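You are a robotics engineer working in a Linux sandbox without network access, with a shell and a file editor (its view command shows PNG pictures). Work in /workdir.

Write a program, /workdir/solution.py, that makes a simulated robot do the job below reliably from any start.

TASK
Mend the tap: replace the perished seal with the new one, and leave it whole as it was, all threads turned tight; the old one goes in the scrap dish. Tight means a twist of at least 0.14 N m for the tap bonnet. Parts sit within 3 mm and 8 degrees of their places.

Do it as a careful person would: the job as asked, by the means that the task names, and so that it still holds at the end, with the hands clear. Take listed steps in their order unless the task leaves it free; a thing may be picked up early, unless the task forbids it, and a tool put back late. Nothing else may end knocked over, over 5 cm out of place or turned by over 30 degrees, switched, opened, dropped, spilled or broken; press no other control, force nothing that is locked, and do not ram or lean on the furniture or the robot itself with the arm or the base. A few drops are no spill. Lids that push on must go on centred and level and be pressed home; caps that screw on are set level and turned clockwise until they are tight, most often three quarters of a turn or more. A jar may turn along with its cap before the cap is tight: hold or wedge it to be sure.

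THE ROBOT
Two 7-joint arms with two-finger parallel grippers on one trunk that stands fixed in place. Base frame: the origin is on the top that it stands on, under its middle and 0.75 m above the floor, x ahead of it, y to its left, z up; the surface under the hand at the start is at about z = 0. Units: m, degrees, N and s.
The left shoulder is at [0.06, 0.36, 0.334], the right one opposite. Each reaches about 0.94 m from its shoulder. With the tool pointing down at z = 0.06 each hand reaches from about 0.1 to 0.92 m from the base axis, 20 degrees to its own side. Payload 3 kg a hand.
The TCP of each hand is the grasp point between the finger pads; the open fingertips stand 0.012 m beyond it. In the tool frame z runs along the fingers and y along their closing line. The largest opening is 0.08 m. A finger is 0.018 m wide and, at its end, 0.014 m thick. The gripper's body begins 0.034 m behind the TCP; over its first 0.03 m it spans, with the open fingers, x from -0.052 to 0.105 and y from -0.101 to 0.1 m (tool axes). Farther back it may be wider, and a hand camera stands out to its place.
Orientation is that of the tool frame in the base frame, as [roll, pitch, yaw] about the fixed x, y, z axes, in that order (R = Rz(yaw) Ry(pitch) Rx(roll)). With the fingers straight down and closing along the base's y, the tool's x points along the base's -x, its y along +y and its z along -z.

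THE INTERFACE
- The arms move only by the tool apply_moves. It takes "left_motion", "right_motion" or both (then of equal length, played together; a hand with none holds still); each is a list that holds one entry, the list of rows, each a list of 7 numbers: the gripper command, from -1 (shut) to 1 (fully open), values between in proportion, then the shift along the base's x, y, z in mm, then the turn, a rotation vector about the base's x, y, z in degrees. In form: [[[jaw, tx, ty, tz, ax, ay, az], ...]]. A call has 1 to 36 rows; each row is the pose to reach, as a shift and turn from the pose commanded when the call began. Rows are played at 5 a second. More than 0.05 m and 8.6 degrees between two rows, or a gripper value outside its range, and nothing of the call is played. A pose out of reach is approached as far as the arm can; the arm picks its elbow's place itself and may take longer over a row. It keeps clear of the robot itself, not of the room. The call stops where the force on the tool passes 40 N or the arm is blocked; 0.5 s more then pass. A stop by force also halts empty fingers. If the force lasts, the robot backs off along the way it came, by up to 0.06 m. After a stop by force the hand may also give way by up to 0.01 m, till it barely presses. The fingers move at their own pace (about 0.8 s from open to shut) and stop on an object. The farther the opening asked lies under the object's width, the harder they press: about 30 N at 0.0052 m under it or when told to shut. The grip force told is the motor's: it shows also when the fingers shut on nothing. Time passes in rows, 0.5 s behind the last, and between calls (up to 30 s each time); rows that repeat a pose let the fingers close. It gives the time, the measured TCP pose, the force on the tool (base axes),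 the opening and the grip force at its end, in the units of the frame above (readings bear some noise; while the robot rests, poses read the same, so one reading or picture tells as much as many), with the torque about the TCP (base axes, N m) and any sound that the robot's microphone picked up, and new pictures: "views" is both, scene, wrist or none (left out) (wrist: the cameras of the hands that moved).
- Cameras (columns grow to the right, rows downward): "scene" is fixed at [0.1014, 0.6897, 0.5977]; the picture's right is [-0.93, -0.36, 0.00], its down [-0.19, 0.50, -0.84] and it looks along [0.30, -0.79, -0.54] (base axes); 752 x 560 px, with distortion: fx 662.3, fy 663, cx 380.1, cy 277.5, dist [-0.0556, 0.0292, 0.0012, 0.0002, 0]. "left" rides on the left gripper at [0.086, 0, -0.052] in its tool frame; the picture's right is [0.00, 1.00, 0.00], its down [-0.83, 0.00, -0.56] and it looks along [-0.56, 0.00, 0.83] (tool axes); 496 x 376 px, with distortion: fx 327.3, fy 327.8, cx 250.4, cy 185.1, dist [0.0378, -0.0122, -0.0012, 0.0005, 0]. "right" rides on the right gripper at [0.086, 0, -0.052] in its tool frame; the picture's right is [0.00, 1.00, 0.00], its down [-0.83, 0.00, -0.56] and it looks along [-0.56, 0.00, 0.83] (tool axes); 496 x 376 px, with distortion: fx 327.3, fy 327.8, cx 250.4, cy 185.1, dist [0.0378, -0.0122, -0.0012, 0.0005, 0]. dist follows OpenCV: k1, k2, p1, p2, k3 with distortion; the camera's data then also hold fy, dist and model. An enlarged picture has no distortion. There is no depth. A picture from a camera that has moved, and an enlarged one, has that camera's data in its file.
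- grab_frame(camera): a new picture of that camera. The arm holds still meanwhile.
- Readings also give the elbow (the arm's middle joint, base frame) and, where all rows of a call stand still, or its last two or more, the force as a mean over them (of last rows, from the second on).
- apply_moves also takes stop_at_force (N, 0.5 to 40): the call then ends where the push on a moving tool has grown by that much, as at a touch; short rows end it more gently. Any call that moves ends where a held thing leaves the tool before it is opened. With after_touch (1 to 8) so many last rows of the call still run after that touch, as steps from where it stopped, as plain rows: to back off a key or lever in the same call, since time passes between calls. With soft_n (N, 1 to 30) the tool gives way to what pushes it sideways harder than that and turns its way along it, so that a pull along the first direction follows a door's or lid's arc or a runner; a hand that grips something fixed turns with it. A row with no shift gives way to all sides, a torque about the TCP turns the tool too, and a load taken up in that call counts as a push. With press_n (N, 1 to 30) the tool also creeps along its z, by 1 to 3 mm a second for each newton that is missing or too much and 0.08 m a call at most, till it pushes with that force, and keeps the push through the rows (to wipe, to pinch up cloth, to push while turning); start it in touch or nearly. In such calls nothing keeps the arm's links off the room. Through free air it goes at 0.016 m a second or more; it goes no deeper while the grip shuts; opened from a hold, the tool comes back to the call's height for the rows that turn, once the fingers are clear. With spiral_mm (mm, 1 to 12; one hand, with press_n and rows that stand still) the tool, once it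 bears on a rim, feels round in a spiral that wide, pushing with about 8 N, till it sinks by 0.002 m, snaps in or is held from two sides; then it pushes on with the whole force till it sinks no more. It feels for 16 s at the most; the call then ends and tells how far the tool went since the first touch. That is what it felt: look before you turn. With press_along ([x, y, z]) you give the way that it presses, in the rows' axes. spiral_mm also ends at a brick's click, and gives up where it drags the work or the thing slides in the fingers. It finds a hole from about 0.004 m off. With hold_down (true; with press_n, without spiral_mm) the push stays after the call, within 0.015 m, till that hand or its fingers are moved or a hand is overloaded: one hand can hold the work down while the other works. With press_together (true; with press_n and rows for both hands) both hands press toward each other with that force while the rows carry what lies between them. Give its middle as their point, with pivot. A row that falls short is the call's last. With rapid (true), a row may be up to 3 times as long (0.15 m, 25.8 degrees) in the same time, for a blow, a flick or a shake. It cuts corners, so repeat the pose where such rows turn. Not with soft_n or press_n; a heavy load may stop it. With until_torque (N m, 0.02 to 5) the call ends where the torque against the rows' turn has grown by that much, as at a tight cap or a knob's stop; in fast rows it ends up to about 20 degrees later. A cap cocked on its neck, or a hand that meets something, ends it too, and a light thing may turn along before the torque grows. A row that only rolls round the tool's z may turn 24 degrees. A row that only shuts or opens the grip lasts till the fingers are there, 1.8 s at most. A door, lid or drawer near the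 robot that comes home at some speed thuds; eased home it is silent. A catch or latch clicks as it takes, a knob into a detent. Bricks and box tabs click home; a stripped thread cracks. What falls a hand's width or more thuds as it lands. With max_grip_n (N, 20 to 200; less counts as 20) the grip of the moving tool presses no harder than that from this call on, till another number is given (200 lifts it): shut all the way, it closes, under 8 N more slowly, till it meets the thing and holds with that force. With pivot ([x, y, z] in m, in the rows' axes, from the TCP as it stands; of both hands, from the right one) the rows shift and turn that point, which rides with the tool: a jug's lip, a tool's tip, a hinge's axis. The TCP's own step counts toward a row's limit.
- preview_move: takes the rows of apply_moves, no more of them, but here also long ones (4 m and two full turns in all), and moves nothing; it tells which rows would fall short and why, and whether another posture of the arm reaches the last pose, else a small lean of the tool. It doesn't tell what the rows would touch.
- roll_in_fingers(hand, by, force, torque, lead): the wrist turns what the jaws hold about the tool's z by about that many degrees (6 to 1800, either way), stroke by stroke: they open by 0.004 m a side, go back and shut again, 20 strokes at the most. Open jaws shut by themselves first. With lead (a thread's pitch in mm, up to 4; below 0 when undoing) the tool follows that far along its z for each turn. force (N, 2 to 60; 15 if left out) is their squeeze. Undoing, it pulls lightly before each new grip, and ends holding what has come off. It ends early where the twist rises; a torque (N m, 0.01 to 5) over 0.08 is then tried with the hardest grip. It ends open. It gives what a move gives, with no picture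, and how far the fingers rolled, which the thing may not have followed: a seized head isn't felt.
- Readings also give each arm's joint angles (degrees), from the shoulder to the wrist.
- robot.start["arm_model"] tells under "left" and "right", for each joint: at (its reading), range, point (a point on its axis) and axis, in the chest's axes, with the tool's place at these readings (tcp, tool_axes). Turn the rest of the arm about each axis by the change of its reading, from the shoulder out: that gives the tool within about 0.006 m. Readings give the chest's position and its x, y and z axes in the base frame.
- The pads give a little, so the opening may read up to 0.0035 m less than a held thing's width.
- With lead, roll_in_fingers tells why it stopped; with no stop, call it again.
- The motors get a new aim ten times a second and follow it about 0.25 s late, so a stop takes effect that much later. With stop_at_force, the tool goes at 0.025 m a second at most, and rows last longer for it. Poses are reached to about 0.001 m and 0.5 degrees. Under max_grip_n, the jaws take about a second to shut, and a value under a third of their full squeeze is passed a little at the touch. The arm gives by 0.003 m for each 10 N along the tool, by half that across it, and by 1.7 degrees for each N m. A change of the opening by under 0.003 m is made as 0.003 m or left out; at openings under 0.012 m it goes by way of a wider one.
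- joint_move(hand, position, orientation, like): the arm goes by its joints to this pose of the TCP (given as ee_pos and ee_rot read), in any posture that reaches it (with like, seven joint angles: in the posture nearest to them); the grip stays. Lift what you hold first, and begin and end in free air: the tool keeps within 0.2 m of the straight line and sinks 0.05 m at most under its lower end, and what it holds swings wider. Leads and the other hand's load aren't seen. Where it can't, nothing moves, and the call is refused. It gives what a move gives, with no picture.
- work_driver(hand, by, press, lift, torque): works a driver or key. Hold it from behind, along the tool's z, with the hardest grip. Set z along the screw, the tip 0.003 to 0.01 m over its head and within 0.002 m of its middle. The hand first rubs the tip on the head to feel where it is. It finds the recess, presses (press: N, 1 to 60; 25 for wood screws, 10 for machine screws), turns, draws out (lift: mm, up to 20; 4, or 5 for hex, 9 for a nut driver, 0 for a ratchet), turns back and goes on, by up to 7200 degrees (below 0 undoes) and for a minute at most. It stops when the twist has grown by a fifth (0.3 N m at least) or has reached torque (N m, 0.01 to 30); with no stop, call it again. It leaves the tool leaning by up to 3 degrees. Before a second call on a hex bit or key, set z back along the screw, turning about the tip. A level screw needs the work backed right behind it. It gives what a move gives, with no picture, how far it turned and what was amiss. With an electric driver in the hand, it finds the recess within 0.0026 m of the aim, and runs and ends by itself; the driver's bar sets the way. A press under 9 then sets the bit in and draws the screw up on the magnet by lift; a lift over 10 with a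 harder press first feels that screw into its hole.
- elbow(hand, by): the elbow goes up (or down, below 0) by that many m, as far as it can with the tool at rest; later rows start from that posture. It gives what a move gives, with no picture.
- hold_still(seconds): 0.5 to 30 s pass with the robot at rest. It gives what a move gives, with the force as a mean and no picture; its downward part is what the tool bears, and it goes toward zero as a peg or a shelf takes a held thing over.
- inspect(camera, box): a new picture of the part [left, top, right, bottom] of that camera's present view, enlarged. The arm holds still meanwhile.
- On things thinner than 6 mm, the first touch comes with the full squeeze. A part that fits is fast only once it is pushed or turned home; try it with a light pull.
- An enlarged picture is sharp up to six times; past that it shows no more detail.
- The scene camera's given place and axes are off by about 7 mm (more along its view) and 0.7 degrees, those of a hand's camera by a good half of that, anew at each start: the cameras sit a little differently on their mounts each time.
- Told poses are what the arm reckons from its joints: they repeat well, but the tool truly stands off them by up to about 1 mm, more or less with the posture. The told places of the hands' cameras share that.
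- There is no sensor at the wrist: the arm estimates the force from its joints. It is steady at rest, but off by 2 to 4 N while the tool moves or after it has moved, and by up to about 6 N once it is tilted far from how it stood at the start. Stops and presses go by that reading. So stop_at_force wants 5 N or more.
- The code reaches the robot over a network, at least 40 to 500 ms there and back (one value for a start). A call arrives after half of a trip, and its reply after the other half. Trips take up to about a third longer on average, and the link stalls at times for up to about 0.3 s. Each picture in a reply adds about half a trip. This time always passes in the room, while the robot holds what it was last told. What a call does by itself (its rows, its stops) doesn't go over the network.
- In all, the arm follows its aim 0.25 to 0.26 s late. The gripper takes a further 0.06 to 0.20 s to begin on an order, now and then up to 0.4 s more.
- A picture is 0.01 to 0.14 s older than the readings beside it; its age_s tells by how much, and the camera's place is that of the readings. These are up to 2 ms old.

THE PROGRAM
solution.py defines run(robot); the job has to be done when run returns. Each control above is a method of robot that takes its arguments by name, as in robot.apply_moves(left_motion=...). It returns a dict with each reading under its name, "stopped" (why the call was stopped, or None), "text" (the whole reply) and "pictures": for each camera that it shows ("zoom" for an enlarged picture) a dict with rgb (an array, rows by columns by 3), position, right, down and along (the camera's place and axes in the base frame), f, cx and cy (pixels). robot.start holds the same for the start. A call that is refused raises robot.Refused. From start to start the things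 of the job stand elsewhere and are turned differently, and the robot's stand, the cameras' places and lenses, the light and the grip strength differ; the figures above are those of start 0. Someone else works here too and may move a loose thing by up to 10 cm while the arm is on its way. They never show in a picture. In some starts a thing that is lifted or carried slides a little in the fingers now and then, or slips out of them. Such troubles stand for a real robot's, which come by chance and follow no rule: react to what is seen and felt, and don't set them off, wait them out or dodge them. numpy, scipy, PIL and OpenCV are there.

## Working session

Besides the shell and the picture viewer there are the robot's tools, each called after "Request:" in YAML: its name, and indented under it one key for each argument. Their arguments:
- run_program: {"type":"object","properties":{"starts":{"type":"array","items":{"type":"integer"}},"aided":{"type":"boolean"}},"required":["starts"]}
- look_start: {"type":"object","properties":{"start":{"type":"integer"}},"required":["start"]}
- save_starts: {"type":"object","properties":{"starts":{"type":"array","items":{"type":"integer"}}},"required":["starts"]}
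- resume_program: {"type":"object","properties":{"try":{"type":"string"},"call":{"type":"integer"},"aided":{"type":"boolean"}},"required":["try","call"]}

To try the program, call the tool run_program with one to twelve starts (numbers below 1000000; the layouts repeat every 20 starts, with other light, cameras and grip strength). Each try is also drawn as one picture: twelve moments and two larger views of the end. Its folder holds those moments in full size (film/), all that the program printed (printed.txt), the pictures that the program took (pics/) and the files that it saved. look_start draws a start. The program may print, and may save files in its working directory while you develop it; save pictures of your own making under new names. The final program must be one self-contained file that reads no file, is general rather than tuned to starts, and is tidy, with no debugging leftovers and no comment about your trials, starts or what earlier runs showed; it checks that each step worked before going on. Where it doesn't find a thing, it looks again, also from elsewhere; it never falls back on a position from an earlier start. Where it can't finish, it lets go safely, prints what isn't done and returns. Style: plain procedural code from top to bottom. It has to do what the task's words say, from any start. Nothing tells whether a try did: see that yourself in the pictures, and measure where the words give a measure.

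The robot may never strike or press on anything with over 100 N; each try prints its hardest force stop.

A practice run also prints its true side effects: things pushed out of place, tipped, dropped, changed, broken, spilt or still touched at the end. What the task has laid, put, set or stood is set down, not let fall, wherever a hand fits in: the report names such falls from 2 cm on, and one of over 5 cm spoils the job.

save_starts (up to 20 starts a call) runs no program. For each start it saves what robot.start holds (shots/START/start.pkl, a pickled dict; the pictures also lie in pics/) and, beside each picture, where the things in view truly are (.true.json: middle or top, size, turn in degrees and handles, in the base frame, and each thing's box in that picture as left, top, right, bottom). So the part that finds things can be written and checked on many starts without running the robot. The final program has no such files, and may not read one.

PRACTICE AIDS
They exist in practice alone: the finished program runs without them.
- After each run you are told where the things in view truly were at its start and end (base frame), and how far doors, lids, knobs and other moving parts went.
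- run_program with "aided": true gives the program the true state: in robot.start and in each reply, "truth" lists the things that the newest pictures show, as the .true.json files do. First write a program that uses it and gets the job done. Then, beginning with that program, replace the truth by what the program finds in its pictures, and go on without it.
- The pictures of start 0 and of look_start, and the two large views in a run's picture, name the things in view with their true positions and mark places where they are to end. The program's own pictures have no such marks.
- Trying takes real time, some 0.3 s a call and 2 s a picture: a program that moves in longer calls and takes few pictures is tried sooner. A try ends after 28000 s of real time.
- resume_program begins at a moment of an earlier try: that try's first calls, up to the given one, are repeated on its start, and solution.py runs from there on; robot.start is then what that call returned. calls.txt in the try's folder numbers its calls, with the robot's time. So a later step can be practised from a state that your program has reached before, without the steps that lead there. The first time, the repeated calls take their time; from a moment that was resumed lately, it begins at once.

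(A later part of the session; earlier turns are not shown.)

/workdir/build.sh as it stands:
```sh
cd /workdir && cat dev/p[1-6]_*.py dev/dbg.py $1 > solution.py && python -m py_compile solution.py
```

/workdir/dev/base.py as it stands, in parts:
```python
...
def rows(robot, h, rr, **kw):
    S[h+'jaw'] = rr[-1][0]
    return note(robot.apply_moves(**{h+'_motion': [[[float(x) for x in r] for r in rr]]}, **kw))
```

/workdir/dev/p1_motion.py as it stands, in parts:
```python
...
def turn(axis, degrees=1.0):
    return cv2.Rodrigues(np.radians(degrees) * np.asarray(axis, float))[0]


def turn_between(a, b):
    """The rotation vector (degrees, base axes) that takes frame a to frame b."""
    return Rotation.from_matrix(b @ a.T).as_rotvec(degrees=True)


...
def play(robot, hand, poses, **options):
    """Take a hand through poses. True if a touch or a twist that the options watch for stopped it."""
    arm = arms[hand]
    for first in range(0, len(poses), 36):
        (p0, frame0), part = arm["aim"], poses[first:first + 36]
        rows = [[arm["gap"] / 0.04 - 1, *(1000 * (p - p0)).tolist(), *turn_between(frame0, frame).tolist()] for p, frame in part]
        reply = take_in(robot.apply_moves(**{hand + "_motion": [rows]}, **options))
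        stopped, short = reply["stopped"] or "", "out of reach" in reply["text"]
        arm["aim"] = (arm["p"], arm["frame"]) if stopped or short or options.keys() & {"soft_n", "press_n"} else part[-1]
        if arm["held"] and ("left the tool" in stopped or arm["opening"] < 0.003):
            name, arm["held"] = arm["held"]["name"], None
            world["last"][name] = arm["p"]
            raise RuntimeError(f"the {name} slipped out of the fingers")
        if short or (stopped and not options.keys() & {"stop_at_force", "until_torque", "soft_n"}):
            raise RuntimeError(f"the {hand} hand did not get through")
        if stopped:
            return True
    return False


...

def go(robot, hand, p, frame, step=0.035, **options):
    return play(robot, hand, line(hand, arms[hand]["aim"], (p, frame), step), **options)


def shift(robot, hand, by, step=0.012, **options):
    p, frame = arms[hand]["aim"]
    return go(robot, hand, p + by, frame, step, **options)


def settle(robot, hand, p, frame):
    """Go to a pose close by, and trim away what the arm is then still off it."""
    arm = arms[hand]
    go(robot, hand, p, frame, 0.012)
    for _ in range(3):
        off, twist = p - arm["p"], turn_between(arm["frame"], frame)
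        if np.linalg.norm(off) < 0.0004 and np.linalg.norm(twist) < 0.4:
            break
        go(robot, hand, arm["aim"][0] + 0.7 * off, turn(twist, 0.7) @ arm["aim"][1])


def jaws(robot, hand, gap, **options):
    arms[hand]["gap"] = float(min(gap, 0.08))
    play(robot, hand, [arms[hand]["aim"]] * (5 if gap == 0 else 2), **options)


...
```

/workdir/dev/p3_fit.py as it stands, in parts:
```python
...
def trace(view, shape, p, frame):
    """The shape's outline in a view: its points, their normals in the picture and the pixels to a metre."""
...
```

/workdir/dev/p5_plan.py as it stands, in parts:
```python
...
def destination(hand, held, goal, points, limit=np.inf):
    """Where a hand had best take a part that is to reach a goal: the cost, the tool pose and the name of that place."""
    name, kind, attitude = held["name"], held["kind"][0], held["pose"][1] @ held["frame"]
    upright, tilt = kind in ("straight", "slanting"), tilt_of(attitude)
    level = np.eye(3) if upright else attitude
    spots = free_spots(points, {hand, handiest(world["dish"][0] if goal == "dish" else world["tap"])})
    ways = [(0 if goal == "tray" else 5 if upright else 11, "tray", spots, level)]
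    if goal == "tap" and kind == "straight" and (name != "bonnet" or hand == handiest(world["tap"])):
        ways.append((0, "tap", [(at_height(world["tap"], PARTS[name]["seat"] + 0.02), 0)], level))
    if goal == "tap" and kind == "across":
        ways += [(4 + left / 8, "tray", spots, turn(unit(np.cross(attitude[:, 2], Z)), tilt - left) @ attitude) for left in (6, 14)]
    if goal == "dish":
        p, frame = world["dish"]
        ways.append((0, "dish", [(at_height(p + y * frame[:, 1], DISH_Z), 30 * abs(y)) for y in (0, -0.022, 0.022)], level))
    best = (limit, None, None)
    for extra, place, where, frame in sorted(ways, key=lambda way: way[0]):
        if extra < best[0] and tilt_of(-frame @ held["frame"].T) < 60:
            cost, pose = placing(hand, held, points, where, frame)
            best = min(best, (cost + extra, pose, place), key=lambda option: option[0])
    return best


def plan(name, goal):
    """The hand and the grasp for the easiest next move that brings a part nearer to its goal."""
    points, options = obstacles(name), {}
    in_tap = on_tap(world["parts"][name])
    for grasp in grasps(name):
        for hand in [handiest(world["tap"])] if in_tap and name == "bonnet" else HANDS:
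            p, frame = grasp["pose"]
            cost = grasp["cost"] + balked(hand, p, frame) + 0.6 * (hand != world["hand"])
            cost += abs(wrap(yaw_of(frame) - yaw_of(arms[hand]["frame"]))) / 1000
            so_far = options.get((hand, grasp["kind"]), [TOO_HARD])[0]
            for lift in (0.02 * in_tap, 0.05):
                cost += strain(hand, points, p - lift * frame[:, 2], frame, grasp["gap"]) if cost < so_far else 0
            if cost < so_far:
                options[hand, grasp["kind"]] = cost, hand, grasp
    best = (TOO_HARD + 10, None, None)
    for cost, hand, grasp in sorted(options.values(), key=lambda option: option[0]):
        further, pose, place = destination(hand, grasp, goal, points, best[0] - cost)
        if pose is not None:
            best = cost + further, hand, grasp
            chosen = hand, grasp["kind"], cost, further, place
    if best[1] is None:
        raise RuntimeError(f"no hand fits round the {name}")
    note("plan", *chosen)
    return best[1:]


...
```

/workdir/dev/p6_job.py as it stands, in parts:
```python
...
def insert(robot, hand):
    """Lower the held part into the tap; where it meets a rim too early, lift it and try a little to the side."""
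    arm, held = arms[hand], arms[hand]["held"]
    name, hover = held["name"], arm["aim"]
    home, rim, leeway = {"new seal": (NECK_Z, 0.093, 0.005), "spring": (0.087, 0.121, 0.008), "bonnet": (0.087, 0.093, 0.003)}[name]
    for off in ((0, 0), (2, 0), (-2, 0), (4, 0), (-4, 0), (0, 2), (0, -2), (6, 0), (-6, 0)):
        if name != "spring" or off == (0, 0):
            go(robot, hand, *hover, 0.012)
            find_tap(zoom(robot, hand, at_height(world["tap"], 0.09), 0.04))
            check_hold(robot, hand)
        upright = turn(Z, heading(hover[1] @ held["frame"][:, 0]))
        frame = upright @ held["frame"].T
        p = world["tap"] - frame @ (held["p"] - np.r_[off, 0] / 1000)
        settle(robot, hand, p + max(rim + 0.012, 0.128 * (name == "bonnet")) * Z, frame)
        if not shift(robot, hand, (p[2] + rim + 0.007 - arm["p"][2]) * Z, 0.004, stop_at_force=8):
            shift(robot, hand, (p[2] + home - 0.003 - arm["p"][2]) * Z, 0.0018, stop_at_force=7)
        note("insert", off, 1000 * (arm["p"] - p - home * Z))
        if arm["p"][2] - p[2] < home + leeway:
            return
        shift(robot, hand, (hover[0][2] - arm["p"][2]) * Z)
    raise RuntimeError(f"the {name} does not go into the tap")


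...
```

Request:
run_program:
  starts: [0,2]
  aided: true

```text
start 0: the program ran to its end; ended at 154 s after 91 calls; force stops 0; side effects: none; picture: runs/012_start0/film.png
truly, at the start (base frame, m): tap stand middle [0.346, -0.018, 0.049], turned -97.0 degrees; new seal middle [0.262, -0.203, 0.028], turned -134.0 degrees; tap bonnet middle [0.339, -0.017, 0.117], turned -97.0 degrees; tap scrap top [0.306, 0.179, 0.009], turned -89.0 degrees; tap leaflet middle [0.598, -0.063, 0.133], turned -91.0 degrees; tap kit tray middle [0.354, 0.01, 0.007], turned -89.0 degrees; scrap dish middle [0.306, 0.179, 0.016], turned -89.0 degrees
truly, at the end (base frame, m): tap stand middle [0.346, -0.018, 0.049], turned -97.0 degrees; new seal middle [0.262, -0.203, 0.028], turned -134.0 degrees; tap spring middle [0.339, -0.017, 0.098], turned -97.0 degrees; tap bonnet middle [0.393, 0.135, 0.041], turned -75.0 degrees; perished seal middle [0.339, -0.017, 0.098], turned -97.0 degrees; tap scrap top [0.306, 0.179, 0.009], turned -89.0 degrees
Trouble: no hand fits round the spring
Trouble: no hand fits round the spring
Trouble: no hand fits round the spring
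Trouble: no hand fits round the spring
Trouble: no hand fits round the spring
Trouble: no hand fits round the spring
Trouble: no hand fits round the spring
Not done: take the spring out; put the perished seal in the scrap dish; fit the new seal; put the spring back; screw the bonnet on tight
real s 229 cpu 11

start 2: the program ran to its end; ended at 164 s after 95 calls; force stops 0; side effects: none; picture: runs/012_start2/film.png
truly, at the start (base frame, m): tap stand middle [0.251, -0.014, 0.049], turned -77.0 degrees; new seal middle [0.198, -0.262, 0.028], turned 49.0 degrees; tap bonnet middle [0.243, -0.016, 0.117], turned -77.0 degrees; tap scrap top [0.163, 0.138, 0.009], turned -81.0 degrees; tap leaflet middle [0.525, -0.027, 0.133], turned -92.0 degrees
truly, at the end (base frame, m): tap stand middle [0.25, -0.015, 0.049], turned -77.0 degrees; new seal middle [0.198, -0.262, 0.028], turned 49.0 degrees; tap spring middle [0.243, -0.016, 0.098], turned -77.0 degrees; tap bonnet middle [0.272, -0.165, 0.041], turned -45.0 degrees; perished seal middle [0.243, -0.016, 0.098], turned -77.0 degrees; tap scrap top [0.163, 0.138, 0.009], turned -81.0 degrees
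Trouble: no hand fits round the spring
Trouble: no hand fits round the spring
Trouble: no hand fits round the spring
Trouble: no hand fits round the spring
Trouble: no hand fits round the spring
Trouble: no hand fits round the spring
Trouble: no hand fits round the spring
Not done: take the spring out; put the perished seal in the scrap dish; fit the new seal; put the spring back; screw the bonnet on tight
real s 248 cpu 11
```

```bash
cd /workdir && head -70 runs/012_start0/trace.txt | cut -c1-210; cd dev; sed -i 's/for lift in (0.02 \* in_tap, 0.05)/for lift in (0.035 * in_tap, 0.05)/; s/PARTS\[name\]\["seat"\] + 0.02), 0)/PARTS[name]["seat"] + 0.035), 0)/' p5_plan.py
```

```text
#1 1s get_bearings/shift/go l [0.5332, 0.201, 0.3752] [-180.0, 0.0, -180.0] F [0.0, 0.1, -0.4] Tz 0.01 o 0.08 0.1 j [13, -10, 6, 124, 1, 67, 18]
#2 2s get_bearings/shift/go r [0.5097, -0.2271, 0.3299] [-179.9, 0.0, 180.0] F [0.2, -0.1, -0.6] Tz -0.13 o 0.08 0.0 j [10, -13, 6, 134, 1, 60, 15]
#3 4s get_bearings/survey l [0.3748, 0.1705, 0.5298] [179.8, -30.0, -179.8] F [-0.9, 0.9, -0.4] Tz -0.25 o 0.08 0.1 j [16, -15, 6, 104, 14, 119, 25]
#4 7s get_bearings/survey r [0.3751, -0.1699, 0.5302] [179.9, -29.8, 179.9] F [1.3, 1.6, 0.0] Tz 0.16 o 0.08 0.0 j [14, -15, 8, 104, 14, 118, 25]
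#5 get_bearings/survey/wide grab_frame left
#6 get_bearings/survey/wide grab_frame right
   n plate 0.69
   n dish 0.62
#7 13s get_bearings/look_at/travel/park r [0.4201, -0.4701, 0.42] [-179.8, -0.1, 179.8] F [-1.1, 1.3, 0.3] Tz 0.13 o 0.08 0.1 j [1, -34, -15, 138, -9, 76, -9]
#8 17s get_bearings/look_at/travel l [0.3379, -0.0179, 0.1869] [179.8, -0.1, -179.9] F [0.2, 0.8, 1.7] Tz -0.13 o 0.0601 0.1 j [23, 0, 31, 142, 0, 38, 54]
#9 get_bearings/look_at/zoom inspect left
   n tap 0.54 [0.1  1.38]
   n plate 0.72
   n dish 0.61
   n plan left ('straight', 0) 0.29 0.75 tray
#10 24s bring/look_at/travel l [0.3388, -0.0171, 0.1868] [-179.9, 0.1, 82.9] F [0.0, -0.2, 0.8] Tz -0.24 o 0.0601 0.1 j [23, 0, 31, 143, 0, 37, -44]
#11 bring/look_at/zoom inspect left
   n tap 0.57 [ 0.07 -0.16]
   n plan left ('straight', 0) 0.19 0.75 tray
#12 26s bring/pick/travel l [0.3388, -0.017, 0.1858] [-179.9, 0.1, 83.0] F [0.5, 1.4, 1.0] Tz -0.24 o 0.025 0.1 j [23, 0, 31, 143, 0, 37, -44]
#13 27s bring/pick/settle/go l [0.3386, -0.0163, 0.1712] [-179.9, 0.1, 83.0] F [-1.2, 0.5, 2.8] Tz -0.2 o 0.025 0.0 j [23, 2, 30, 143, -2, 35, -42]
#14 28s bring/pick/settle/go l [0.3387, -0.0169, 0.1709] [-180.0, 0.1, 83.5] F [0.1, 1.1, 2.3] Tz -0.23 o 0.025 0.0 j [23, 2, 30, 143, -2, 35, -42]
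#15 32s bring/pick/shift/go l [0.339, -0.0169, 0.1408] [-179.9, 0.1, 83.4] F [0.5, 0.7, 3.5] Tz 0.1 o 0.025 0.0 j [23, 7, 29, 144, -7, 30, -38]
#16 34s bring/pick/jaws l [0.339, -0.0169, 0.1408] [-180.0, 0.1, 83.4] F [0.2, 0.6, 3.3] Tz 0.09 o 0.0086 30.0 j [23, 7, 29, 144, -7, 30, -38]
#17 35s bring/pick/unscrew/wind/roll l [0.3392, -0.0167, 0.1413] [179.9, 0.1, 171.6] F [0.6, -0.4, 2.0] Tz -0.13 o 0.0086 30.4 j [32, 7, 21, 144, -5, 30, 49]
#18 36s bring/pick/unscrew/regrip/jaws l [0.3391, -0.0167, 0.1413] [179.9, 0.1, 171.6] F [1.0, 0.0, 1.9] Tz -0.12 o 0.0357 0.0 j [32, 7, 21, 144, -5, 30, 49]
#19 39s bring/pick/unscrew/regrip/roll l [0.3391, -0.0171, 0.1417] [179.9, -0.1, -8.9] F [0.3, 0.9, 2.0] Tz -0.11 o 0.0357 0.0 j [14, 8, 39, 143, -10, 30, -128]
#20 40s bring/pick/unscrew/regrip/settle/go l [0.3391, -0.0171, 0.1416] [179.9, -0.1, -8.5] F [0.8, 1.7, 0.9] Tz -0.04 o 0.0357 0.1 j [14, 8, 39, 143, -10, 30, -128]
#21 42s bring/pick/unscrew/regrip/jaws l [0.3392, -0.0167, 0.1415] [180.0, -0.1, -8.5] F [1.7, 4.1, 1.7] Tz -0.1 o 0.0086 30.5 j [14, 8, 39, 143, -10, 31, -128]
#22 44s bring/pick/unscrew/wind/roll l [0.3387, -0.0167, 0.1427] [179.8, -0.1, 171.8] F [-0.8, 1.0, 0.7] Tz 0.0 o 0.0086 30.4 j [31, 7, 22, 143, -5, 31, 49]
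#23 46s bring/pick/unscrew/regrip/jaws l [0.3387, -0.0167, 0.1427] [179.8, -0.1, 171.8] F [-0.7, 1.1, 0.9] Tz -0.05 o 0.0357 0.1 j [31, 7, 22, 143, -5, 31, 49]
#24 48s bring/pick/unscrew/regrip/roll l [0.3389, -0.0168, 0.1428] [-179.9, -0.3, -8.6] F [-1.5, 0.9, 0.8] Tz -0.33 o 0.0357 0.1 j [14, 8, 38, 144, -10, 31, -128]
#25 49s bring/pick/unscrew/regrip/settle/go l [0.3389, -0.0168, 0.1427] [179.9, 0.0, -7.9] F [-0.8, 1.8, 0.8] Tz -0.28 o 0.0357 0.0 j [14, 8, 39, 143, -10, 31, -128]
#26 51s bring/pick/unscrew/regrip/jaws l [0.3388, -0.0167, 0.1427] [179.9, 0.0, -8.0] F [-0.9, 2.7, 1.1] Tz -0.34 o 0.0086 29.7 j [14, 8, 39, 144, -10, 31, -128]
#27 53s bring/pick/unscrew/wind/roll l [0.3388, -0.0166, 0.1436] [179.8, 0.0, 171.6] F [2.4, 2.7, 0.8] Tz -0.06 o 0.0086 29.8 j [31, 6, 22, 143, -5, 31, 49]
#28 55s bring/pick/unscrew/regrip/jaws l [0.3388, -0.0167, 0.1435] [179.8, 0.0, 171.6] F [0.3, 1.4, -0.3] Tz -0.06 o 0.0357 0.0 j [31, 6, 22, 143, -5, 31, 49]
#29 57s bring/pick/unscrew/regrip/roll l [0.3387, -0.0169, 0.1435] [179.8, -0.2, -8.8] F [0.6, 1.6, 1.1] Tz -0.35 o 0.0357 0.1 j [14, 8, 38, 144, -9, 30, -128]
#30 58s bring/pick/unscrew/regrip/settle/go l [0.3386, -0.0171, 0.1437] [179.8, -0.2, -8.3] F [0.5, 1.2, 1.2] Tz -0.33 o 0.0357 0.0 j [14, 8, 38, 144, -9, 30, -128]
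#31 59s bring/pick/unscrew/regrip/settle/go l [0.3388, -0.0173, 0.1437] [-179.8, 0.1, -8.3] F [0.4, 1.1, 0.8] Tz -0.26 o 0.0357 0.1 j [14, 8, 38, 143, -10, 31, -128]
#32 60s bring/pick/unscrew/regrip/settle/go l [0.3387, -0.0172, 0.1436] [-179.8, 0.1, -8.3] F [0.5, 1.1, 0.8] Tz -0.28 o 0.0357 0.0 j [14, 8, 38, 143, -10, 31, -128]
#33 60s bring/pick/unscrew/regrip/settle/go l [0.3391, -0.0164, 0.1436] [179.8, -0.2, -8.8] F [0.2, 1.0, 2.0] Tz -0.18 o 0.0357 0.1 j [14, 8, 38, 144, -9, 30, -129]
#34 62s bring/pick/unscrew/regrip/jaws l [0.339, -0.0167, 0.1436] [179.8, -0.2, -8.9] F [-0.6, -0.1, 1.3] Tz -0.21 o 0.0086 30.0 j [14, 8, 38, 144, -9, 30, -129]
#35 65s bring/pick/unscrew/wind/roll l [0.3388, -0.0165, 0.1444] [179.7, -0.3, 171.9] F [2.2, 0.5, 1.3] Tz -0.11 o 0.0086 29.5 j [31, 6, 22, 143, -5, 31, 49]
#36 66s bring/pick/unscrew/regrip/jaws l [0.3388, -0.0165, 0.1444] [179.7, -0.3, 171.9] F [2.5, 0.7, 1.0] Tz -0.13 o 0.0357 0.0 j [31, 6, 22, 143, -5, 31, 49]
#37 69s bring/pick/unscrew/regrip/roll l [0.3398, -0.016, 0.1436] [-180.0, 0.1, -8.5] F [0.1, 2.4, 0.6] Tz -0.19 o 0.0357 0.0 j [14, 8, 38, 143, -9, 31, -128]
#38 70s bring/pick/unscrew/regrip/settle/go l [0.3397, -0.0162, 0.1437] [180.0, 0.1, -8.1] F [0.0, 2.7, 0.4] Tz -0.18 o 0.0357 0.1 j [14, 8, 38, 143, -9, 31, -128]
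#39 70s bring/pick/unscrew/regrip/settle/go l [0.3386, -0.0166, 0.1445] [180.0, 0.1, -8.1] F [0.4, 1.9, 0.6] Tz -0.12 o 0.0357 0.2 j [14, 8, 38, 143, -9, 31, -128]
#40 72s bring/pick/unscrew/regrip/jaws l [0.3386, -0.0166, 0.1445] [180.0, 0.1, -8.1] F [0.3, 1.8, 0.6] Tz -0.15 o 0.0086 29.8 j [14, 8, 38, 143, -9, 31, -128]
#41 75s bring/pick/unscrew/wind/roll l [0.3392, -0.0167, 0.1457] [179.8, 0.1, 171.9] F [2.9, 2.5, 1.5] Tz -0.29 o 0.0086 29.7 j [31, 6, 22, 143, -5, 31, 49]
#42 76s bring/pick/unscrew/regrip/jaws l [0.3383, -0.0171, 0.1454] [179.8, 0.1, 171.9] F [0.5, 0.5, 0.6] Tz -0.37 o 0.0357 0.1 j [31, 6, 22, 144, -5, 31, 49]
#43 79s bring/pick/unscrew/regrip/roll l [0.3389, -0.0168, 0.1456] [-179.8, 0.0, -8.6] F [0.6, 1.0, 0.8] Tz -0.32 o 0.0357 0.2 j [14, 7, 38, 143, -9, 31, -129]
#44 80s bring/pick/unscrew/regrip/settle/go l [0.3385, -0.0169, 0.1454] [-179.8, 0.0, -8.1] F [0.7, 2.0, 1.0] Tz -0.37 o 0.0357 0.0 j [14, 7, 38, 143, -9, 31, -128]
#45 80s bring/pick/unscrew/regrip/settle/go l [0.3386, -0.0169, 0.1454] [-179.8, 0.0, -8.1] F [0.7, 1.9, 1.2] Tz -0.38 o 0.0357 0.0 j [14, 7, 38, 143, -9, 31, -128]
#46 82s bring/pick/unscrew/regrip/jaws l [0.3386, -0.0168, 0.1454] [-179.9, 0.0, -7.7] F [0.1, 2.2, 0.6] Tz -0.37 o 0.0086 29.8 j [14, 7, 38, 143, -9, 31, -128]
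#47 85s bring/pick/unscrew/wind/roll l [0.3395, -0.0167, 0.1462] [179.7, 0.0, 171.4] F [-0.5, 0.0, 0.8] Tz -0.07 o 0.0086 29.5 j [30, 6, 22, 143, -5, 31, 48]
#48 86s bring/pick/unscrew/regrip/jaws l [0.3395, -0.0167, 0.1462] [179.7, 0.0, 171.4] F [-0.8, 0.2, 0.7] Tz -0.11 o 0.0357 0.2 j [30, 6, 22, 143, -5, 31, 48]
#49 88s bring/pick/unscrew/regrip/roll l [0.3388, -0.0173, 0.1464] [-179.9, -0.2, -8.9] F [-0.6, 1.0, 1.3] Tz -0.1 o 0.0357 0.0 j [15, 7, 38, 143, -9, 31, -129]
#50 89s bring/pick/unscrew/regrip/settle/go l [0.3388, -0.0174, 0.1463] [-179.9, -0.1, -8.7] F [-0.8, 1.2, 1.5] Tz -0.13 o 0.0357 0.0 j [15, 7, 38, 143, -9, 31, -129]
#51 90s bring/pick/unscrew/regrip/settle/go l [0.3388, -0.0173, 0.1463] [-179.9, -0.1, -8.6] F [-0.7, 1.1, 1.3] Tz -0.11 o 0.0357 0.1 j [15, 7, 38, 143, -9, 31, -129]
#52 91s bring/pick/unscrew/regrip/settle/go l [0.3398, -0.0159, 0.1475] [179.8, 0.3, -8.6] F [-0.6, -0.6, 2.0] Tz -0.26 o 0.0357 0.2 j [14, 7, 38, 143, -8, 31, -130]
#53 92s bring/pick/unscrew/regrip/settle/go l [0.3388, -0.0176, 0.1464] [-179.9, -0.1, -8.7] F [0.3, 1.4, 1.4] Tz -0.27 o 0.0357 0.1 j [15, 7, 38, 143, -9, 31, -129]
#54 94s bring/pick/unscrew/regrip/jaws l [0.339, -0.0168, 0.1462] [-179.9, -0.1, -8.6] F [0.8, 1.6, 1.5] Tz -0.23 o 0.0086 29.7 j [15, 7, 38, 143, -9, 31, -129]
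#55 96s bring/pick/unscrew/wind/roll l [0.3393, -0.017, 0.1467] [179.9, -0.3, 108.4] F [-0.9, 1.6, 0.4] Tz -0.21 o 0.0086 29.6 j [25, 6, 28, 143, -6, 32, -14]
#56 97s bring/pick/unscrew/holds_fast/shift/go l [0.3392, -0.017, 0.1516] [179.9, -0.2, 108.2] F [-0.3, 1.4, -1.4] Tz -0.21 o 0.0086 29.8 j [25, 6, 28, 143, -5, 32, -14]
#57 99s bring/pick/shift/go l [0.3387, -0.0168, 0.2124] [179.9, -0.2, 108.2] F [0.0, 1.3, -1.4] Tz -0.21 o 0.0086 29.5 j [25, -3, 28, 142, 2, 41, -20]
#58 103s bring/put/travel l [0.3918, 0.1357, 0.1103] [179.6, 0.0, 105.2] F [1.0, 1.0, 1.4] Tz -0.05 o 0.0086 29.6 j [17, 3, 16, 156, -3, 21, -38]
#59 bring/put/wide grab_frame left
   n spot 0.89 0.0
#60 106s bring/put/set_down/go l [0.3921, 0.1356, 0.0773] [179.7, 0.0, 104.7] F [0.8, 1.8, 2.7] Tz -0.14 o 0.0086 30.2 j [18, 10, 14, 156, -10, 15, -34]
#61 109s bring/put/set_down/go l [0.3924, 0.1358, 0.0649] [179.6, 0.0, 104.7] F [1.8, 1.7, 3.0] Tz -0.11 o 0.0086 30.4 j [19, 12, 12, 155, -12, 13, -32]
```

```bash
cd /workdir/dev && python - <<'E'
s=open('p1_motion.py').read()
a=s.index('def settle'); b=s.index('def jaws')
s=s[:a]+s[b:]
s=s.replace('''        arm["aim"] = (arm["p"], arm["frame"]) if stopped or short or options.keys() & {"soft_n", "press_n"} else part[-1]
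''','''        # Rows count from the commanded pose, which is not told: the readings keep the estimate of it true.
        trust = 1 if stopped or short or options.keys() & {"soft_n", "press_n"} else 0.3 * (np.abs(rows[-1][1:]).max() > 5)
        p, frame = part[-1]
        arm["aim"] = p + trust * (arm["p"] - p), turn(turn_between(frame, arm["frame"]), trust) @ frame
''')
s=s.replace("def go(robot, hand, p, frame, step=0.035, **options):","def go(robot, hand, p, frame, step=0.012, **options):")
open('p1_motion.py','w').write(s)
s=open('p6_job.py').read()
s=s.replace("settle(","go(").replace("go(robot, hand, *hover, 0.012)","go(robot, hand, *hover)")
s=s.replace('''    go(robot, hand, p - 0.03 * frame[:, 2], frame)
    shift(robot, hand, 0.03 * frame[:, 2], 0.003, stop_at_force=8)
''','''    go(robot, hand, p, frame, 0.004, stop_at_force=8)
''')
s=s.replace('''        if not shift(robot, hand, (p[2] + rim + 0.007 - arm["p"][2]) * Z, 0.004, stop_at_force=8):
            shift(robot, hand, (p[2] + home - 0.003 - arm["p"][2]) * Z, 0.0018, stop_at_force=7)
''','''        if not go(robot, hand, p + (rim + 0.007) * Z, frame, 0.004, stop_at_force=8):
            go(robot, hand, p + (home - 0.003) * Z, frame, 0.0018, stop_at_force=7)
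''')
open('p6_job.py','w').write(s)
E
sh ../build.sh
```

```text
(no output)
```

Request:
run_program:
  starts: [0,2,3,4]
  aided: true

```text
start 0: the program ran to its end; ended at 366 s after 197 calls; force stops 0; side effects: none; picture: runs/013_start0/film.png
truly, at the start (base frame, m): tap stand middle [0.346, -0.018, 0.049], turned -97.0 degrees; new seal middle [0.262, -0.203, 0.028], turned -134.0 degrees; tap bonnet middle [0.339, -0.017, 0.117], turned -97.0 degrees; tap scrap top [0.306, 0.179, 0.009], turned -89.0 degrees; tap leaflet middle [0.598, -0.063, 0.133], turned -91.0 degrees; tap kit tray middle [0.354, 0.01, 0.007], turned -89.0 degrees; scrap dish middle [0.306, 0.179, 0.016], turned -89.0 degrees
truly, at the end (base frame, m): tap stand middle [0.346, -0.018, 0.049], turned -97.0 degrees; new seal middle [0.338, -0.017, 0.098], turned -134.0 degrees; tap spring middle [0.339, -0.017, 0.098], turned -154.0 degrees; tap bonnet middle [0.339, -0.017, 0.117], turned -99.0 degrees; perished seal middle [0.304, 0.18, 0.032], turned -98.0 degrees; tap scrap top [0.306, 0.179, 0.009], turned -89.0 degrees
The tap is mended.
real s 533 cpu 18

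start 2: the program ran to its end; ended at 415 s after 194 calls; force stops 1, the hardest at 40 N; side effects: none; picture: runs/013_start2/film.png
truly, at the start (base frame, m): tap stand middle [0.251, -0.014, 0.049], turned -77.0 degrees; new seal middle [0.198, -0.262, 0.028], turned 49.0 degrees; tap bonnet middle [0.243, -0.016, 0.117], turned -77.0 degrees; tap scrap top [0.163, 0.138, 0.009], turned -81.0 degrees; tap leaflet middle [0.525, -0.027, 0.133], turned -92.0 degrees
truly, at the end (base frame, m): tap stand middle [0.251, -0.015, 0.049], turned -77.0 degrees; new seal middle [0.244, -0.016, 0.098], turned 51.0 degrees; tap bonnet middle [0.244, -0.016, 0.117], turned -78.0 degrees; perished seal middle [0.163, 0.137, 0.032], turned -57.0 degrees; tap scrap top [0.163, 0.138, 0.009], turned -81.0 degrees
The tap is mended.
real s 572 cpu 23

start 3: the program ran to its end; ended at 410 s after 197 calls; force stops 0; side effects: none; picture: runs/013_start3/film.png
truly, at the start (base frame, m): tap stand middle [0.234, 0.003, 0.049], turned -99.0 degrees; new seal middle [0.156, -0.141, 0.028], turned -98.0 degrees; tap bonnet middle [0.227, 0.004, 0.117], turned -99.0 degrees; tap scrap top [0.192, 0.2, 0.009], turned -89.0 degrees; tap leaflet middle [0.523, 0.041, 0.133], turned -89.0 degrees; scrap dish middle [0.192, 0.2, 0.016], turned -89.0 degrees; tap kit tray middle [0.241, 0.031, 0.007], turned -89.0 degrees
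truly, at the end (base frame, m): tap stand middle [0.233, 0.003, 0.049], turned -99.0 degrees; new seal middle [0.226, 0.004, 0.098], turned -93.0 degrees; tap bonnet middle [0.226, 0.004, 0.117], turned -100.0 degrees; perished seal middle [0.192, 0.18, 0.032], turned -70.0 degrees; tap scrap top [0.192, 0.2, 0.009], turned -89.0 degrees
The tap is mended.
real s 594 cpu 19

start 4: the program ran to its end; ended at 346 s after 176 calls; force stops 0; side effects: none; picture: runs/013_start4/film.png
truly, at the start (base frame, m): tap stand middle [0.379, -0.061, 0.049], turned -75.0 degrees; new seal middle [0.204, -0.172, 0.023], turned 28.0 degrees; tap bonnet middle [0.372, -0.063, 0.117], turned -75.0 degrees; tap scrap top [0.31, 0.126, 0.009], turned -88.0 degrees; tap leaflet middle [0.617, -0.231, 0.133], turned -88.0 degrees; scrap dish middle [0.31, 0.126, 0.016], turned -88.0 degrees; tap kit tray middle [0.361, -0.042, 0.007], turned -88.0 degrees
truly, at the end (base frame, m): tap stand middle [0.379, -0.061, 0.049], turned -75.0 degrees; tap spring middle [0.372, -0.064, 0.098], turned -105.0 degrees; tap bonnet middle [0.372, -0.063, 0.117], turned -76.0 degrees; perished seal middle [0.308, 0.126, 0.032], turned -75.0 degrees; tap scrap top [0.31, 0.126, 0.009], turned -88.0 degrees
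The tap is mended.
real s 503 cpu 16
```

```bash
cd /workdir; cat > dev/sum.sh <<'E'
for r in "$@"; do echo "== $r"; grep -E "^(   n|Trouble|Not|The|   !)" $r/trace.txt | grep -vE "n (plate|dish) " | sed -E 's/^   n //; s/ +/ /g' | cut -c1-110 | tr '\n' '|'; echo; done
E
sh dev/sum.sh runs/013_start0 runs/013_start2 runs/013_start3; grep -A60 "n insert" runs/013_start2/trace.txt | tail -62 | cut -c1-190 | grep -v "regrip/jaws\|regrip/roll"; ls runs/013_start0; tail -5 runs/013_start0/printed.txt
```

```text
== runs/013_start0
tap 0.56 [6.4 0.13]|plan left ('straight', 0) 0.29 0.76 tray|tap 0.56 [-0.03 0.22]|plan left ('straight', 0) 0.19 0.76 tray|spot 0.86 0.0| ! ["stopped in row 12 (left hand): the force on the tool changed by as much as was asked; the commanded pose |set [ 0.2 -0. -0.4]|bonnet 0.62|plan left ('straight', 0) 0.26 1.16 tray|tap 0.49 [-0.37 0.09]|seated 0.77|plan left ('straight', 0) 0.26 1.16 tray|spot 1.0 0.0| ! ["stopped in row 14 (left hand): the force on the tool changed by as much as was asked; the commanded pose |set [ 0.7 0.6 -0.6]|spring 0.79|plan right ('straight', 0) 0.83 0.14 dish|tap 0.6 [ 0.11 -0.37]|seated 0.58 1.0 0.62 0.12|plan right ('straight', 0) 0.23 0.14 dish|spot 0.0 0.0021| ! ["stopped in row 14 (right hand): the force on the tool changed by as much as was asked; the commanded pose|set [ 0.62 0.11 -0.3 ]|old seal 0.59|plan left ('straight', 0) 0.9 0.16 tap|new seal 0.68|plan left ('straight', 0) 0.27 0.16 tap|tap 0.59 [0.24 0.22]|hold 0.49 [ 1.42 0.02 -1.33] [-0.14 -0.31 0.01]| ! ["stopped in row 11 (left hand): the force on the tool changed by as much as was asked; the commanded pose |insert (0, 0) [1.000e-02 4.500e-01 1.504e+01]|tap 0.58 [-0.11 -0.16]|hold 0.49 [ 1.97 -0.03 -1.87] [-0.16 0.68 -0. ]| ! ["stopped in row 9 (left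 hand): the force on the tool changed by as much as was asked; the commanded pose n|insert (2, 0) [ 0.17 -0.38 17.59]|tap 0.59 [0.17 0.1 ]|hold 0.49 [0.17 0.01 0.44] [-0.03 3.62 0.01]| ! ["stopped in row 6 (left hand): the force on the tool changed by as much as was asked; the commanded pose n|insert (-2, 0) [ 0.26 0.25 20.49]|tap 0.59 [-0.21 0.1 ]|hold 0.49 [-0.29 -0.02 -0.27] [-0.2 0.69 0.07]| ! ["stopped in row 17 (left hand): the force on the tool changed by as much as was asked; the commanded pose |insert (4, 0) [ 0.32 -0.39 3.55]|tap 0.55 [ 0.06 -0.26]|seated 0.65 0.0 0.5 0.0|plan left ('straight', 0) 0.24 0.23 tap|spring 0.83|plan left ('straight', 0) 0.24 0.23 tap|tap 0.58 [0.06 0.29]| ! ["stopped in row 32 (left hand): the force on the tool changed by as much as was asked; the commanded pose |insert (0, 0) [ 0.1 0.14 -0.3 ]|tap 0.53 [0.11 0.07]|seated 0.59|plan left ('straight', 0) 0.34 0.15 tap|bonnet 0.62|plan left ('straight', 0) 0.31 0.15 tap|tap 0.51 [-0.32 -0.18]|hold 0.52 [ 0.09 -0.09 -1.35] [-0.17 0.03 -0.31]| ! ["stopped in row 11 (left hand): the force on the tool changed by as much as was asked; the commanded pose |insert (0, 0) [0.1 0.49 0.85]| ! ["stopped in row 4 (left hand): the force on the tool changed by as much as was asked; the commanded pose n|wound 451.0 0.0 -0.16|wound 631.1 0.0 0.18|wound 811.2 0.0 0.05|wound 991.5 0.0 -0.29|wound 1060.4 0.0 -0.07|wound 1064.2 0.0 0.035|wound 1068.0 0.0 0.07|wound 1072.1 0.0 0.08|wound 1075.9 0.0 0.12|wound 1080.0 0.0 0.045|wound 1083.8 0.0004 0.16|wound 1087.5 0.0015 0.22|tap 0.59 [-0.06 -0.23]|The tap is mended.|
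== runs/013_start2
tap 0.56 [3.95 2.64]|plan left ('straight', 0) 0.33 0.55 tray|tap 0.54 [-0.24 -0.26]|plan left ('straight', 0) 0.25 0.55 tray|spot 0.92 0.0| ! ["stopped in row 12 (left hand): the force on the tool changed by as much as was asked; the commanded pose |set [ 0.2 -0. 0.3]|bonnet 0.6|plan left ('straight', 0) 0.33 1.8 tray|tap 0.5 [0.41 0.09]|seated 0.91|plan left ('straight', 0) 0.33 1.75 tray|spot 1.0 0.0| ! ["stopped in row 12 (left hand): the force on the tool changed by as much as was asked; the commanded pose |set [0.3 0.1 0.1]|spring 0.8|plan right ('straight', 0) 1.03 0.38 dish|tap 0.61 [-0.76 0.03]|seated 0.62 1.0 0.58 0.12|plan right ('straight', 0) 0.44 0.38 dish| ! ['stops so far: 1, the hardest at 40 N', 'stopped in row 1 (right hand): the force on the tool passed its l| ! ['stops so far: 1, the hardest at 40 N']| ! ['stops so far: 1, the hardest at 40 N']|spot 0.0 0.001| ! ['stops so far: 1, the hardest at 40 N']| ! ['stops so far: 1, the hardest at 40 N', "stopped in row 12 (right hand): the force on the tool changed by |set [ 0.47 -0.12 0.3 ]| ! ['stops so far: 1, the hardest at 40 N']| ! ['stops so far: 1, the hardest at 40 N']| ! ['stops so far: 1, the hardest at 40 N']|old seal 0.61|plan left ('slanting', -20) 4.92 8.35 tray| ! ['stops so far: 1, the hardest at 40 N']| ! ['stops so far: 1, the hardest at 40 N']|new seal 0.67|plan left ('slanting', 40) 3.76 8.08 tray| ! ['stops so far: 1, the hardest at 40 N']| ! ['stops so far: 1, the hardest at 40 N']| ! ['stops so far: 1, the hardest at 40 N']| ! ['stops so far: 1, the hardest at 40 N']| ! ['stops so far: 1, the hardest at 40 N']| ! ['stops so far: 1, the hardest at 40 N']| ! ['stops so far: 1, the hardest at 40 N']|spot 0.6 0.0| ! ['stops so far: 1, the hardest at 40 N']| ! ['stops so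 far: 1, the hardest at 40 N', "stopped in row 13 (left hand): the force on the tool changed by a|set [-0.2 -0.1 -0.5]| ! ['stops so far: 1, the hardest at 40 N']| ! ['stops so far: 1, the hardest at 40 N']| ! ['stops so far: 1, the hardest at 40 N']|new seal 0.66|plan right ('straight', 0) 1.08 0.35 tap| ! ['stops so far: 1, the hardest at 40 N']| ! ['stops so far: 1, the hardest at 40 N']|new seal 0.67|plan right ('straight', 0) 0.45 0.35 tap| ! ['stops so far: 1, the hardest at 40 N']| ! ['stops so far: 1, the hardest at 40 N']| ! ['stops so far: 1, the hardest at 40 N']| ! ['stops so far: 1, the hardest at 40 N']| ! ['stops so far: 1, the hardest at 40 N']| ! ['stops so far: 1, the hardest at 40 N']|tap 0.54 [-0.41 0.11]|hold 0.54 [ 0.56 0.22 -0.34] [ 0.14 -0.47 0.02]| ! ['stops so far: 1, the hardest at 40 N']| ! ['stops so far: 1, the hardest at 40 N']| ! ['stops so far: 1, the hardest at 40 N', "stopped in row 19 (right hand): the force on the tool changed by |insert (0, 0) [-0.13 0.24 0.95]| ! ['stops so far: 1, the hardest at 40 N']| ! ['stops so far: 1, the hardest at 40 N']| ! ['stops so far: 1, the hardest at 40 N']|tap 0.53 [ 0.2 -0.29]|seated 0.62 0.0 0.58 0.0|plan left ('straight', 0) 1.42 0.3 tap| ! ['stops so far: 1, the hardest at 40 N']| ! ['stops so far: 1, the hardest at 40 N']|spring 0.81|plan left ('straight', 0) 0.79 0.3 tap| ! ['stops so far: 1, the hardest at 40 N']| ! ['stops so far: 1, the hardest at 40 N']| ! ['stops so far: 1, the hardest at 40 N']| ! ['stops so far: 1, the hardest at 40 N']| ! ['stops so far: 1, the hardest at 40 N']| ! ['stops so far: 1, the hardest at 40 N']|tap 0.47 [0.93 0.77]| ! ['stops so far: 1, the hardest at 40 N']| ! ['stops so far: 1, the hardest at 40 N']| ! ['stops so far: 1, the hardest at 40 N']|insert (0, 0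) [ 0.64 -0.61 -1.1 ]| ! ['stops so far: 1, the hardest at 40 N']| ! ['stops so far: 1, the hardest at 40 N']| ! ['stops so far: 1, the hardest at 40 N']|tap 0.48 [-0.37 -0.41]|seated 0.57|plan left ('straight', 0) 0.16 0.22 tap| ! ['stops so far: 1, the hardest at 40 N']|bonnet 0.62|plan left ('straight', 0) 0.1 0.22 tap| ! ['stops so far: 1, the hardest at 40 N']| ! ['stops so far: 1, the hardest at 40 N']| ! ['stops so far: 1, the hardest at 40 N']| ! ['stops so far: 1, the hardest at 40 N']| ! ['stops so far: 1, the hardest at 40 N']| ! ['stops so far: 1, the hardest at 40 N']|tap 0.47 [ 0.11 -0.52]|hold 0.51 [ 0.44 0.13 -1.43] [-0.07 -0.33 -0.32]| ! ['stops so far: 1, the hardest at 40 N']| ! ['stops so far: 1, the hardest at 40 N']| ! ['stops so far: 1, the hardest at 40 N', "stopped in row 10 (left hand): the force on the tool changed by a|insert (0, 0) [-0.18 0.83 0.94]| ! ['stops so far: 1, the hardest at 40 N']| ! ['stops so far: 1, the hardest at 40 N']| ! ['stops so far: 1, the hardest at 40 N']| ! ['stops so far: 1, the hardest at 40 N']| ! ['stops so far: 1, the hardest at 40 N']| ! ['stops so far: 1, the hardest at 40 N']| ! ['stops so far: 1, the hardest at 40 N']| ! ['stops so far: 1, the hardest at 40 N']| ! ['stops so far: 1, the hardest at 40 N']| ! ['stops so far: 1, the hardest at 40 N']| ! ['stops so far: 1, the hardest at 40 N', "stopped in row 3 (left hand): the force on the tool changed by as| ! ['stops so far: 1, the hardest at 40 N']| ! ['stops so far: 1, the hardest at 40 N']|wound 483.4 0.0 -0.24| ! ['stops so far: 1, the hardest at 40 N']| ! ['stops so far: 1, the hardest at 40 N']| ! ['stops so far: 1, the hardest at 40 N']| ! ['stops so far: 1, the hardest at 40 N']| ! ['stops so far: 1, the hardest at 40 N']|wound 663.1 0.0 -0.1| ! ['stops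 so far: 1, the hardest at 40 N']| ! ['stops so far: 1, the hardest at 40 N']| ! ['stops so far: 1, the hardest at 40 N']| ! ['stops so far: 1, the hardest at 40 N']| ! ['stops so far: 1, the hardest at 40 N']|wound 842.7 0.0 -0.05| ! ['stops so far: 1, the hardest at 40 N']| ! ['stops so far: 1, the hardest at 40 N']| ! ['stops so far: 1, the hardest at 40 N']| ! ['stops so far: 1, the hardest at 40 N']| ! ['stops so far: 1, the hardest at 40 N']|wound 1023.0 0.0 -0.08| ! ['stops so far: 1, the hardest at 40 N']| ! ['stops so far: 1, the hardest at 40 N']| ! ['stops so far: 1, the hardest at 40 N']| ! ['stops so far: 1, the hardest at 40 N']| ! ['stops so far: 1, the hardest at 40 N']|wound 1059.9 0.0 -0.15| ! ['stops so far: 1, the hardest at 40 N']|wound 1063.6 0.0 0.3| ! ['stops so far: 1, the hardest at 40 N']|wound 1067.6 0.0 0.05| ! ['stops so far: 1, the hardest at 40 N']|wound 1071.4 0.0 -0.06| ! ['stops so far: 1, the hardest at 40 N']|wound 1075.4 0.0 0.3| ! ['stops so far: 1, the hardest at 40 N']|wound 1079.5 0.0 0.27| ! ['stops so far: 1, the hardest at 40 N']|wound 1083.1 0.0004 0.44| ! ['stops so far: 1, the hardest at 40 N']|wound 1086.8 0.0015 0.44| ! ['stops so far: 1, the hardest at 40 N']| ! ['stops so far: 1, the hardest at 40 N']| ! ['stops so far: 1, the hardest at 40 N']|tap 0.56 [ 0.23 -0.77]| ! ['stops so far: 1, the hardest at 40 N']|The tap is mended.|
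== runs/013_start3
tap 0.56 [ 7.93 -2.53]|plan right ('straight', 0) 0.36 0.59 tray|tap 0.52 [-0.15 0.37]|plan right ('straight', 0) 0.28 0.59 tray|spot 0.89 0.0| ! ["stopped in row 13 (right hand): the force on the tool changed by as much as was asked; the commanded pose|set [0. 0.1 0.1]|bonnet 0.58|plan right ('straight', 0) 0.37 1.87 tray|tap 0.5 [-0.18 -0.05]|seated 0.79|plan right ('straight', 0) 0.37 1.87 tray|spot 1.0 0.0| ! ["stopped in row 11 (right hand): the force on the tool changed by as much as was asked; the commanded pose|set [0.4 0.1 0.2]|spring 0.73|plan right ('straight', 0) 0.3 5.99 dish|tap 0.5 [0.11 0.03]|seated 0.5 1.0 0.58 0.12|plan right ('straight', 0) 0.3 5.99 dish|spot 0.0 0.0012| ! ["stopped in row 13 (right hand): the force on the tool changed by as much as was asked; the commanded pose|set [ 0.28 -0.18 -0.3 ]|old seal 0.68|plan left ('straight', 0) 1.22 0.32 tap|new seal 0.66|plan left ('straight', 0) 0.98 0.32 tap|tap 0.54 [ 0.25 -0.61]|hold 0.52 [ 4.02 0.04 -2.39] [-0.12 3.85 -0.03]| ! ["stopped in row 8 (left hand): the force on the tool changed by as much as was asked; the commanded pose n|insert (0, 0) [ 0.21 0.57 19. ]|tap 0.54 [0.24 0.3 ]|hold 0.52 [ 0.39 0.02 -1.47] [-0.1 -0.07 -0.09]| ! ["stopped in row 8 (left hand): the force on the tool changed by as much as was asked; the commanded pose n|insert (2, 0) [ 0.43 -0.51 19.47]|tap 0.54 [-0.29 -0.34]|hold 0.53 [ 0.08 -0.05 0.99] [-0.21 4.12 -0.01]| ! ["stopped in row 6 (left hand): the force on the tool changed by as much as was asked; the commanded pose n|insert (-2, 0) [-0.42 -0.46 21.31]|tap 0.55 [0.04 0.28]|hold 0.53 [-0.39 -0.02 0.44] [-0.11 3.86 -0.06]| ! ["stopped in row 17 (left hand): the force on the tool changed by as much as was asked; the commanded pose |insert (4, 0) [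 0.24 -0.34 4.01]|tap 0.5 [ 0.1 -0.3]|seated 0.58 0.0 0.46 0.0|plan right ('straight', 0) 1.55 0.34 tap|spring 0.73|plan right ('straight', 0) 0.85 0.34 tap|tap 0.52 [-0.36 0.7 ]| ! ["stopped in row 32 (right hand): the force on the tool changed by as much as was asked; the commanded pose|insert (0, 0) [ 0.38 0.02 -0.1 ]|tap 0.52 [ 0.09 -0.15]|seated 0.48|plan right ('straight', 0) 0.11 0.25 tap|bonnet 0.59|plan right ('straight', 0) 0.09 0.25 tap|tap 0.5 [-0.17 -0.34]|hold 0.45 [-0.23 0.11 -0.25] [0.17 0.05 0.12]| ! ["stopped in row 12 (right hand): the force on the tool changed by as much as was asked; the commanded pose|insert (0, 0) [-0.32 -0.02 0.75]| ! ["stopped in row 4 (right hand): the force on the tool changed by as much as was asked; the commanded pose |wound 420.5 0.0 0.09|wound 600.3 0.0 0.015|wound 780.3 0.0 0.01|wound 960.4 0.0 -0.015|wound 1060.3 0.0 -0.12|wound 1064.0 0.0 -0.005|wound 1067.8 0.0 0.16|wound 1071.6 0.0 0.12|wound 1075.6 0.0 0.23|wound 1079.7 0.0 0.29|wound 1083.3 0.0004 0.44|wound 1087.5 0.0015 0.48|tap 0.5 [-0.6 0.17]|The tap is mended.|
   ! ['stops so far: 1, the hardest at 40 N', "stopped in row 10 (left hand): the force on the tool changed by as much as was asked; the commanded pose now lies on the row's line, as far alo
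   n insert (0, 0) [-0.18  0.83  0.94]
#150 334s bring/put/screw_down/wind/roll l [0.2429, -0.0157, 0.146] [180.0, -0.3, -19.1] F [-4.6, 9.0, 4.6] Tz -0.14 o 0.0086 31.2 j [39, -2, 25, 153, 1, 28, -136]
   ! ['stops so far: 1, the hardest at 40 N']
   ! ['stops so far: 1, the hardest at 40 N']
   ! ['stops so far: 1, the hardest at 40 N']
#153 340s bring/put/screw_down/regrip/go l [0.2442, -0.0167, 0.1445] [179.8, -0.2, 161.1] F [1.2, 3.5, -2.2] Tz -0.29 o 0.0357 0.1 j [36, -1, 28, 153, 1, 28, 44]
   ! ['stops so far: 1, the hardest at 40 N']
   ! ['stops so far: 1, the hardest at 40 N']
#155 346s bring/put/screw_down/wind/roll l [0.2431, -0.0156, 0.1442] [-179.9, 0.0, -19.1] F [-4.9, 9.1, 4.9] Tz -0.07 o 0.0086 20.9 j [37, -1, 27, 153, 1, 28, -136]
   ! ['stops so far: 1, the hardest at 40 N']
   ! ['stops so far: 1, the hardest at 40 N']
   ! ['stops so far: 1, the hardest at 40 N']
#158 351s bring/put/screw_down/regrip/go l [0.2454, -0.0169, 0.1438] [179.9, 0.1, 161.0] F [-1.5, 3.3, -3.0] Tz 0.04 o 0.0357 0.0 j [34, -1, 30, 153, 0, 28, 44]
   ! ['stops so far: 1, the hardest at 40 N']
   ! ['stops so far: 1, the hardest at 40 N']
#160 355s bring/put/screw_down/holds_fast/shift/go l [0.2455, -0.0165, 0.1437] [179.9, 0.0, 161.0] F [-0.7, 3.8, -1.6] Tz 0.01 o 0.0086 21.2 j [34, -1, 30, 153, 1, 28, 44]
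   ! ['stops so far: 1, the hardest at 40 N', "stopped in row 3 (left hand): the force on the tool changed by as much as was asked; the commanded pose now lies on the row's line, as far alon
#161 356s bring/put/screw_down/holds_fast/go l [0.2455, -0.0165, 0.1437] [179.9, 0.1, 161.0] F [-0.6, 3.6, -1.7] Tz 0.02 o 0.0086 21.0 j [34, -1, 30, 153, 1, 28, 44]
   ! ['stops so far: 1, the hardest at 40 N']
#162 358s bring/put/screw_down/wind/roll l [0.2424, -0.0156, 0.1428] [-179.9, 0.0, -19.6] F [-5.9, 6.7, 0.9] Tz -0.22 o 0.0086 21.4 j [36, -1, 28, 153, 1, 28, -136]
   ! ['stops so far: 1, the hardest at 40 N']
   n wound 483.4 0.0 -0.24
   ! ['stops so far: 1, the hardest at 40 N']
   ! ['stops so far: 1, the hardest at 40 N']
#165 364s bring/put/screw_down/regrip/go l [0.2443, -0.0163, 0.1442] [179.9, -0.1, 160.3] F [-1.2, 3.9, -2.3] Tz -0.09 o 0.0357 0.0 j [34, -1, 30, 153, 1, 28, 44]
   ! ['stops so far: 1, the hardest at 40 N']
   ! ['stops so far: 1, the hardest at 40 N']
#167 369s bring/put/screw_down/wind/roll l [0.2437, -0.0161, 0.1429] [-179.9, -0.1, -19.4] F [-1.4, 6.5, -0.3] Tz -0.2 o 0.0086 21.7 j [36, -1, 28, 153, 0, 28, -136]
   ! ['stops so far: 1, the hardest at 40 N']
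   n wound 663.1 0.0 -0.1
   ! ['stops so far: 1, the hardest at 40 N']
   ! ['stops so far: 1, the hardest at 40 N']
#170 374s bring/put/screw_down/regrip/go l [0.2441, -0.0164, 0.1435] [-179.9, 0.2, 160.5] F [1.0, 2.1, -0.8] Tz -0.05 o 0.0357 0.0 j [34, -1, 30, 153, 1, 28, 44]
   ! ['stops so far: 1, the hardest at 40 N']
   ! ['stops so far: 1, the hardest at 40 N']
#172 379s bring/put/screw_down/wind/roll l [0.2436, -0.016, 0.1426] [-180.0, 0.1, -19.1] F [0.3, 1.3, -1.8] Tz -0.25 o 0.0086 21.7 j [36, -1, 28, 153, 1, 28, -136]
   ! ['stops so far: 1, the hardest at 40 N']
   n wound 842.7 0.0 -0.05
   ! ['stops so far: 1, the hardest at 40 N']
   ! ['stops so far: 1, the hardest at 40 N']
#175 384s bring/put/screw_down/regrip/go l [0.2433, -0.0163, 0.1428] [-180.0, 0.0, 160.8] F [-0.7, 1.7, -1.9] Tz -0.19 o 0.0357 0.0 j [34, -1, 30, 153, 1, 28, 44]
   ! ['stops so far: 1, the hardest at 40 N']
   ! ['stops so far: 1, the hardest at 40 N']
#177 389s bring/put/screw_down/wind/roll l [0.2442, -0.0161, 0.1415] [-179.9, -0.1, -19.5] F [1.1, 3.0, -0.7] Tz -0.29 o 0.0086 21.3 j [35, 0, 29, 153, 0, 28, -136]
   ! ['stops so far: 1, the hardest at 40 N']
   n wound 1023.0 0.0 -0.08
calls.txt
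film
film.png
log.pkl
pics
printed.txt
solution.py
trace.txt
The tap is mended.
real s 533 cpu 18
```

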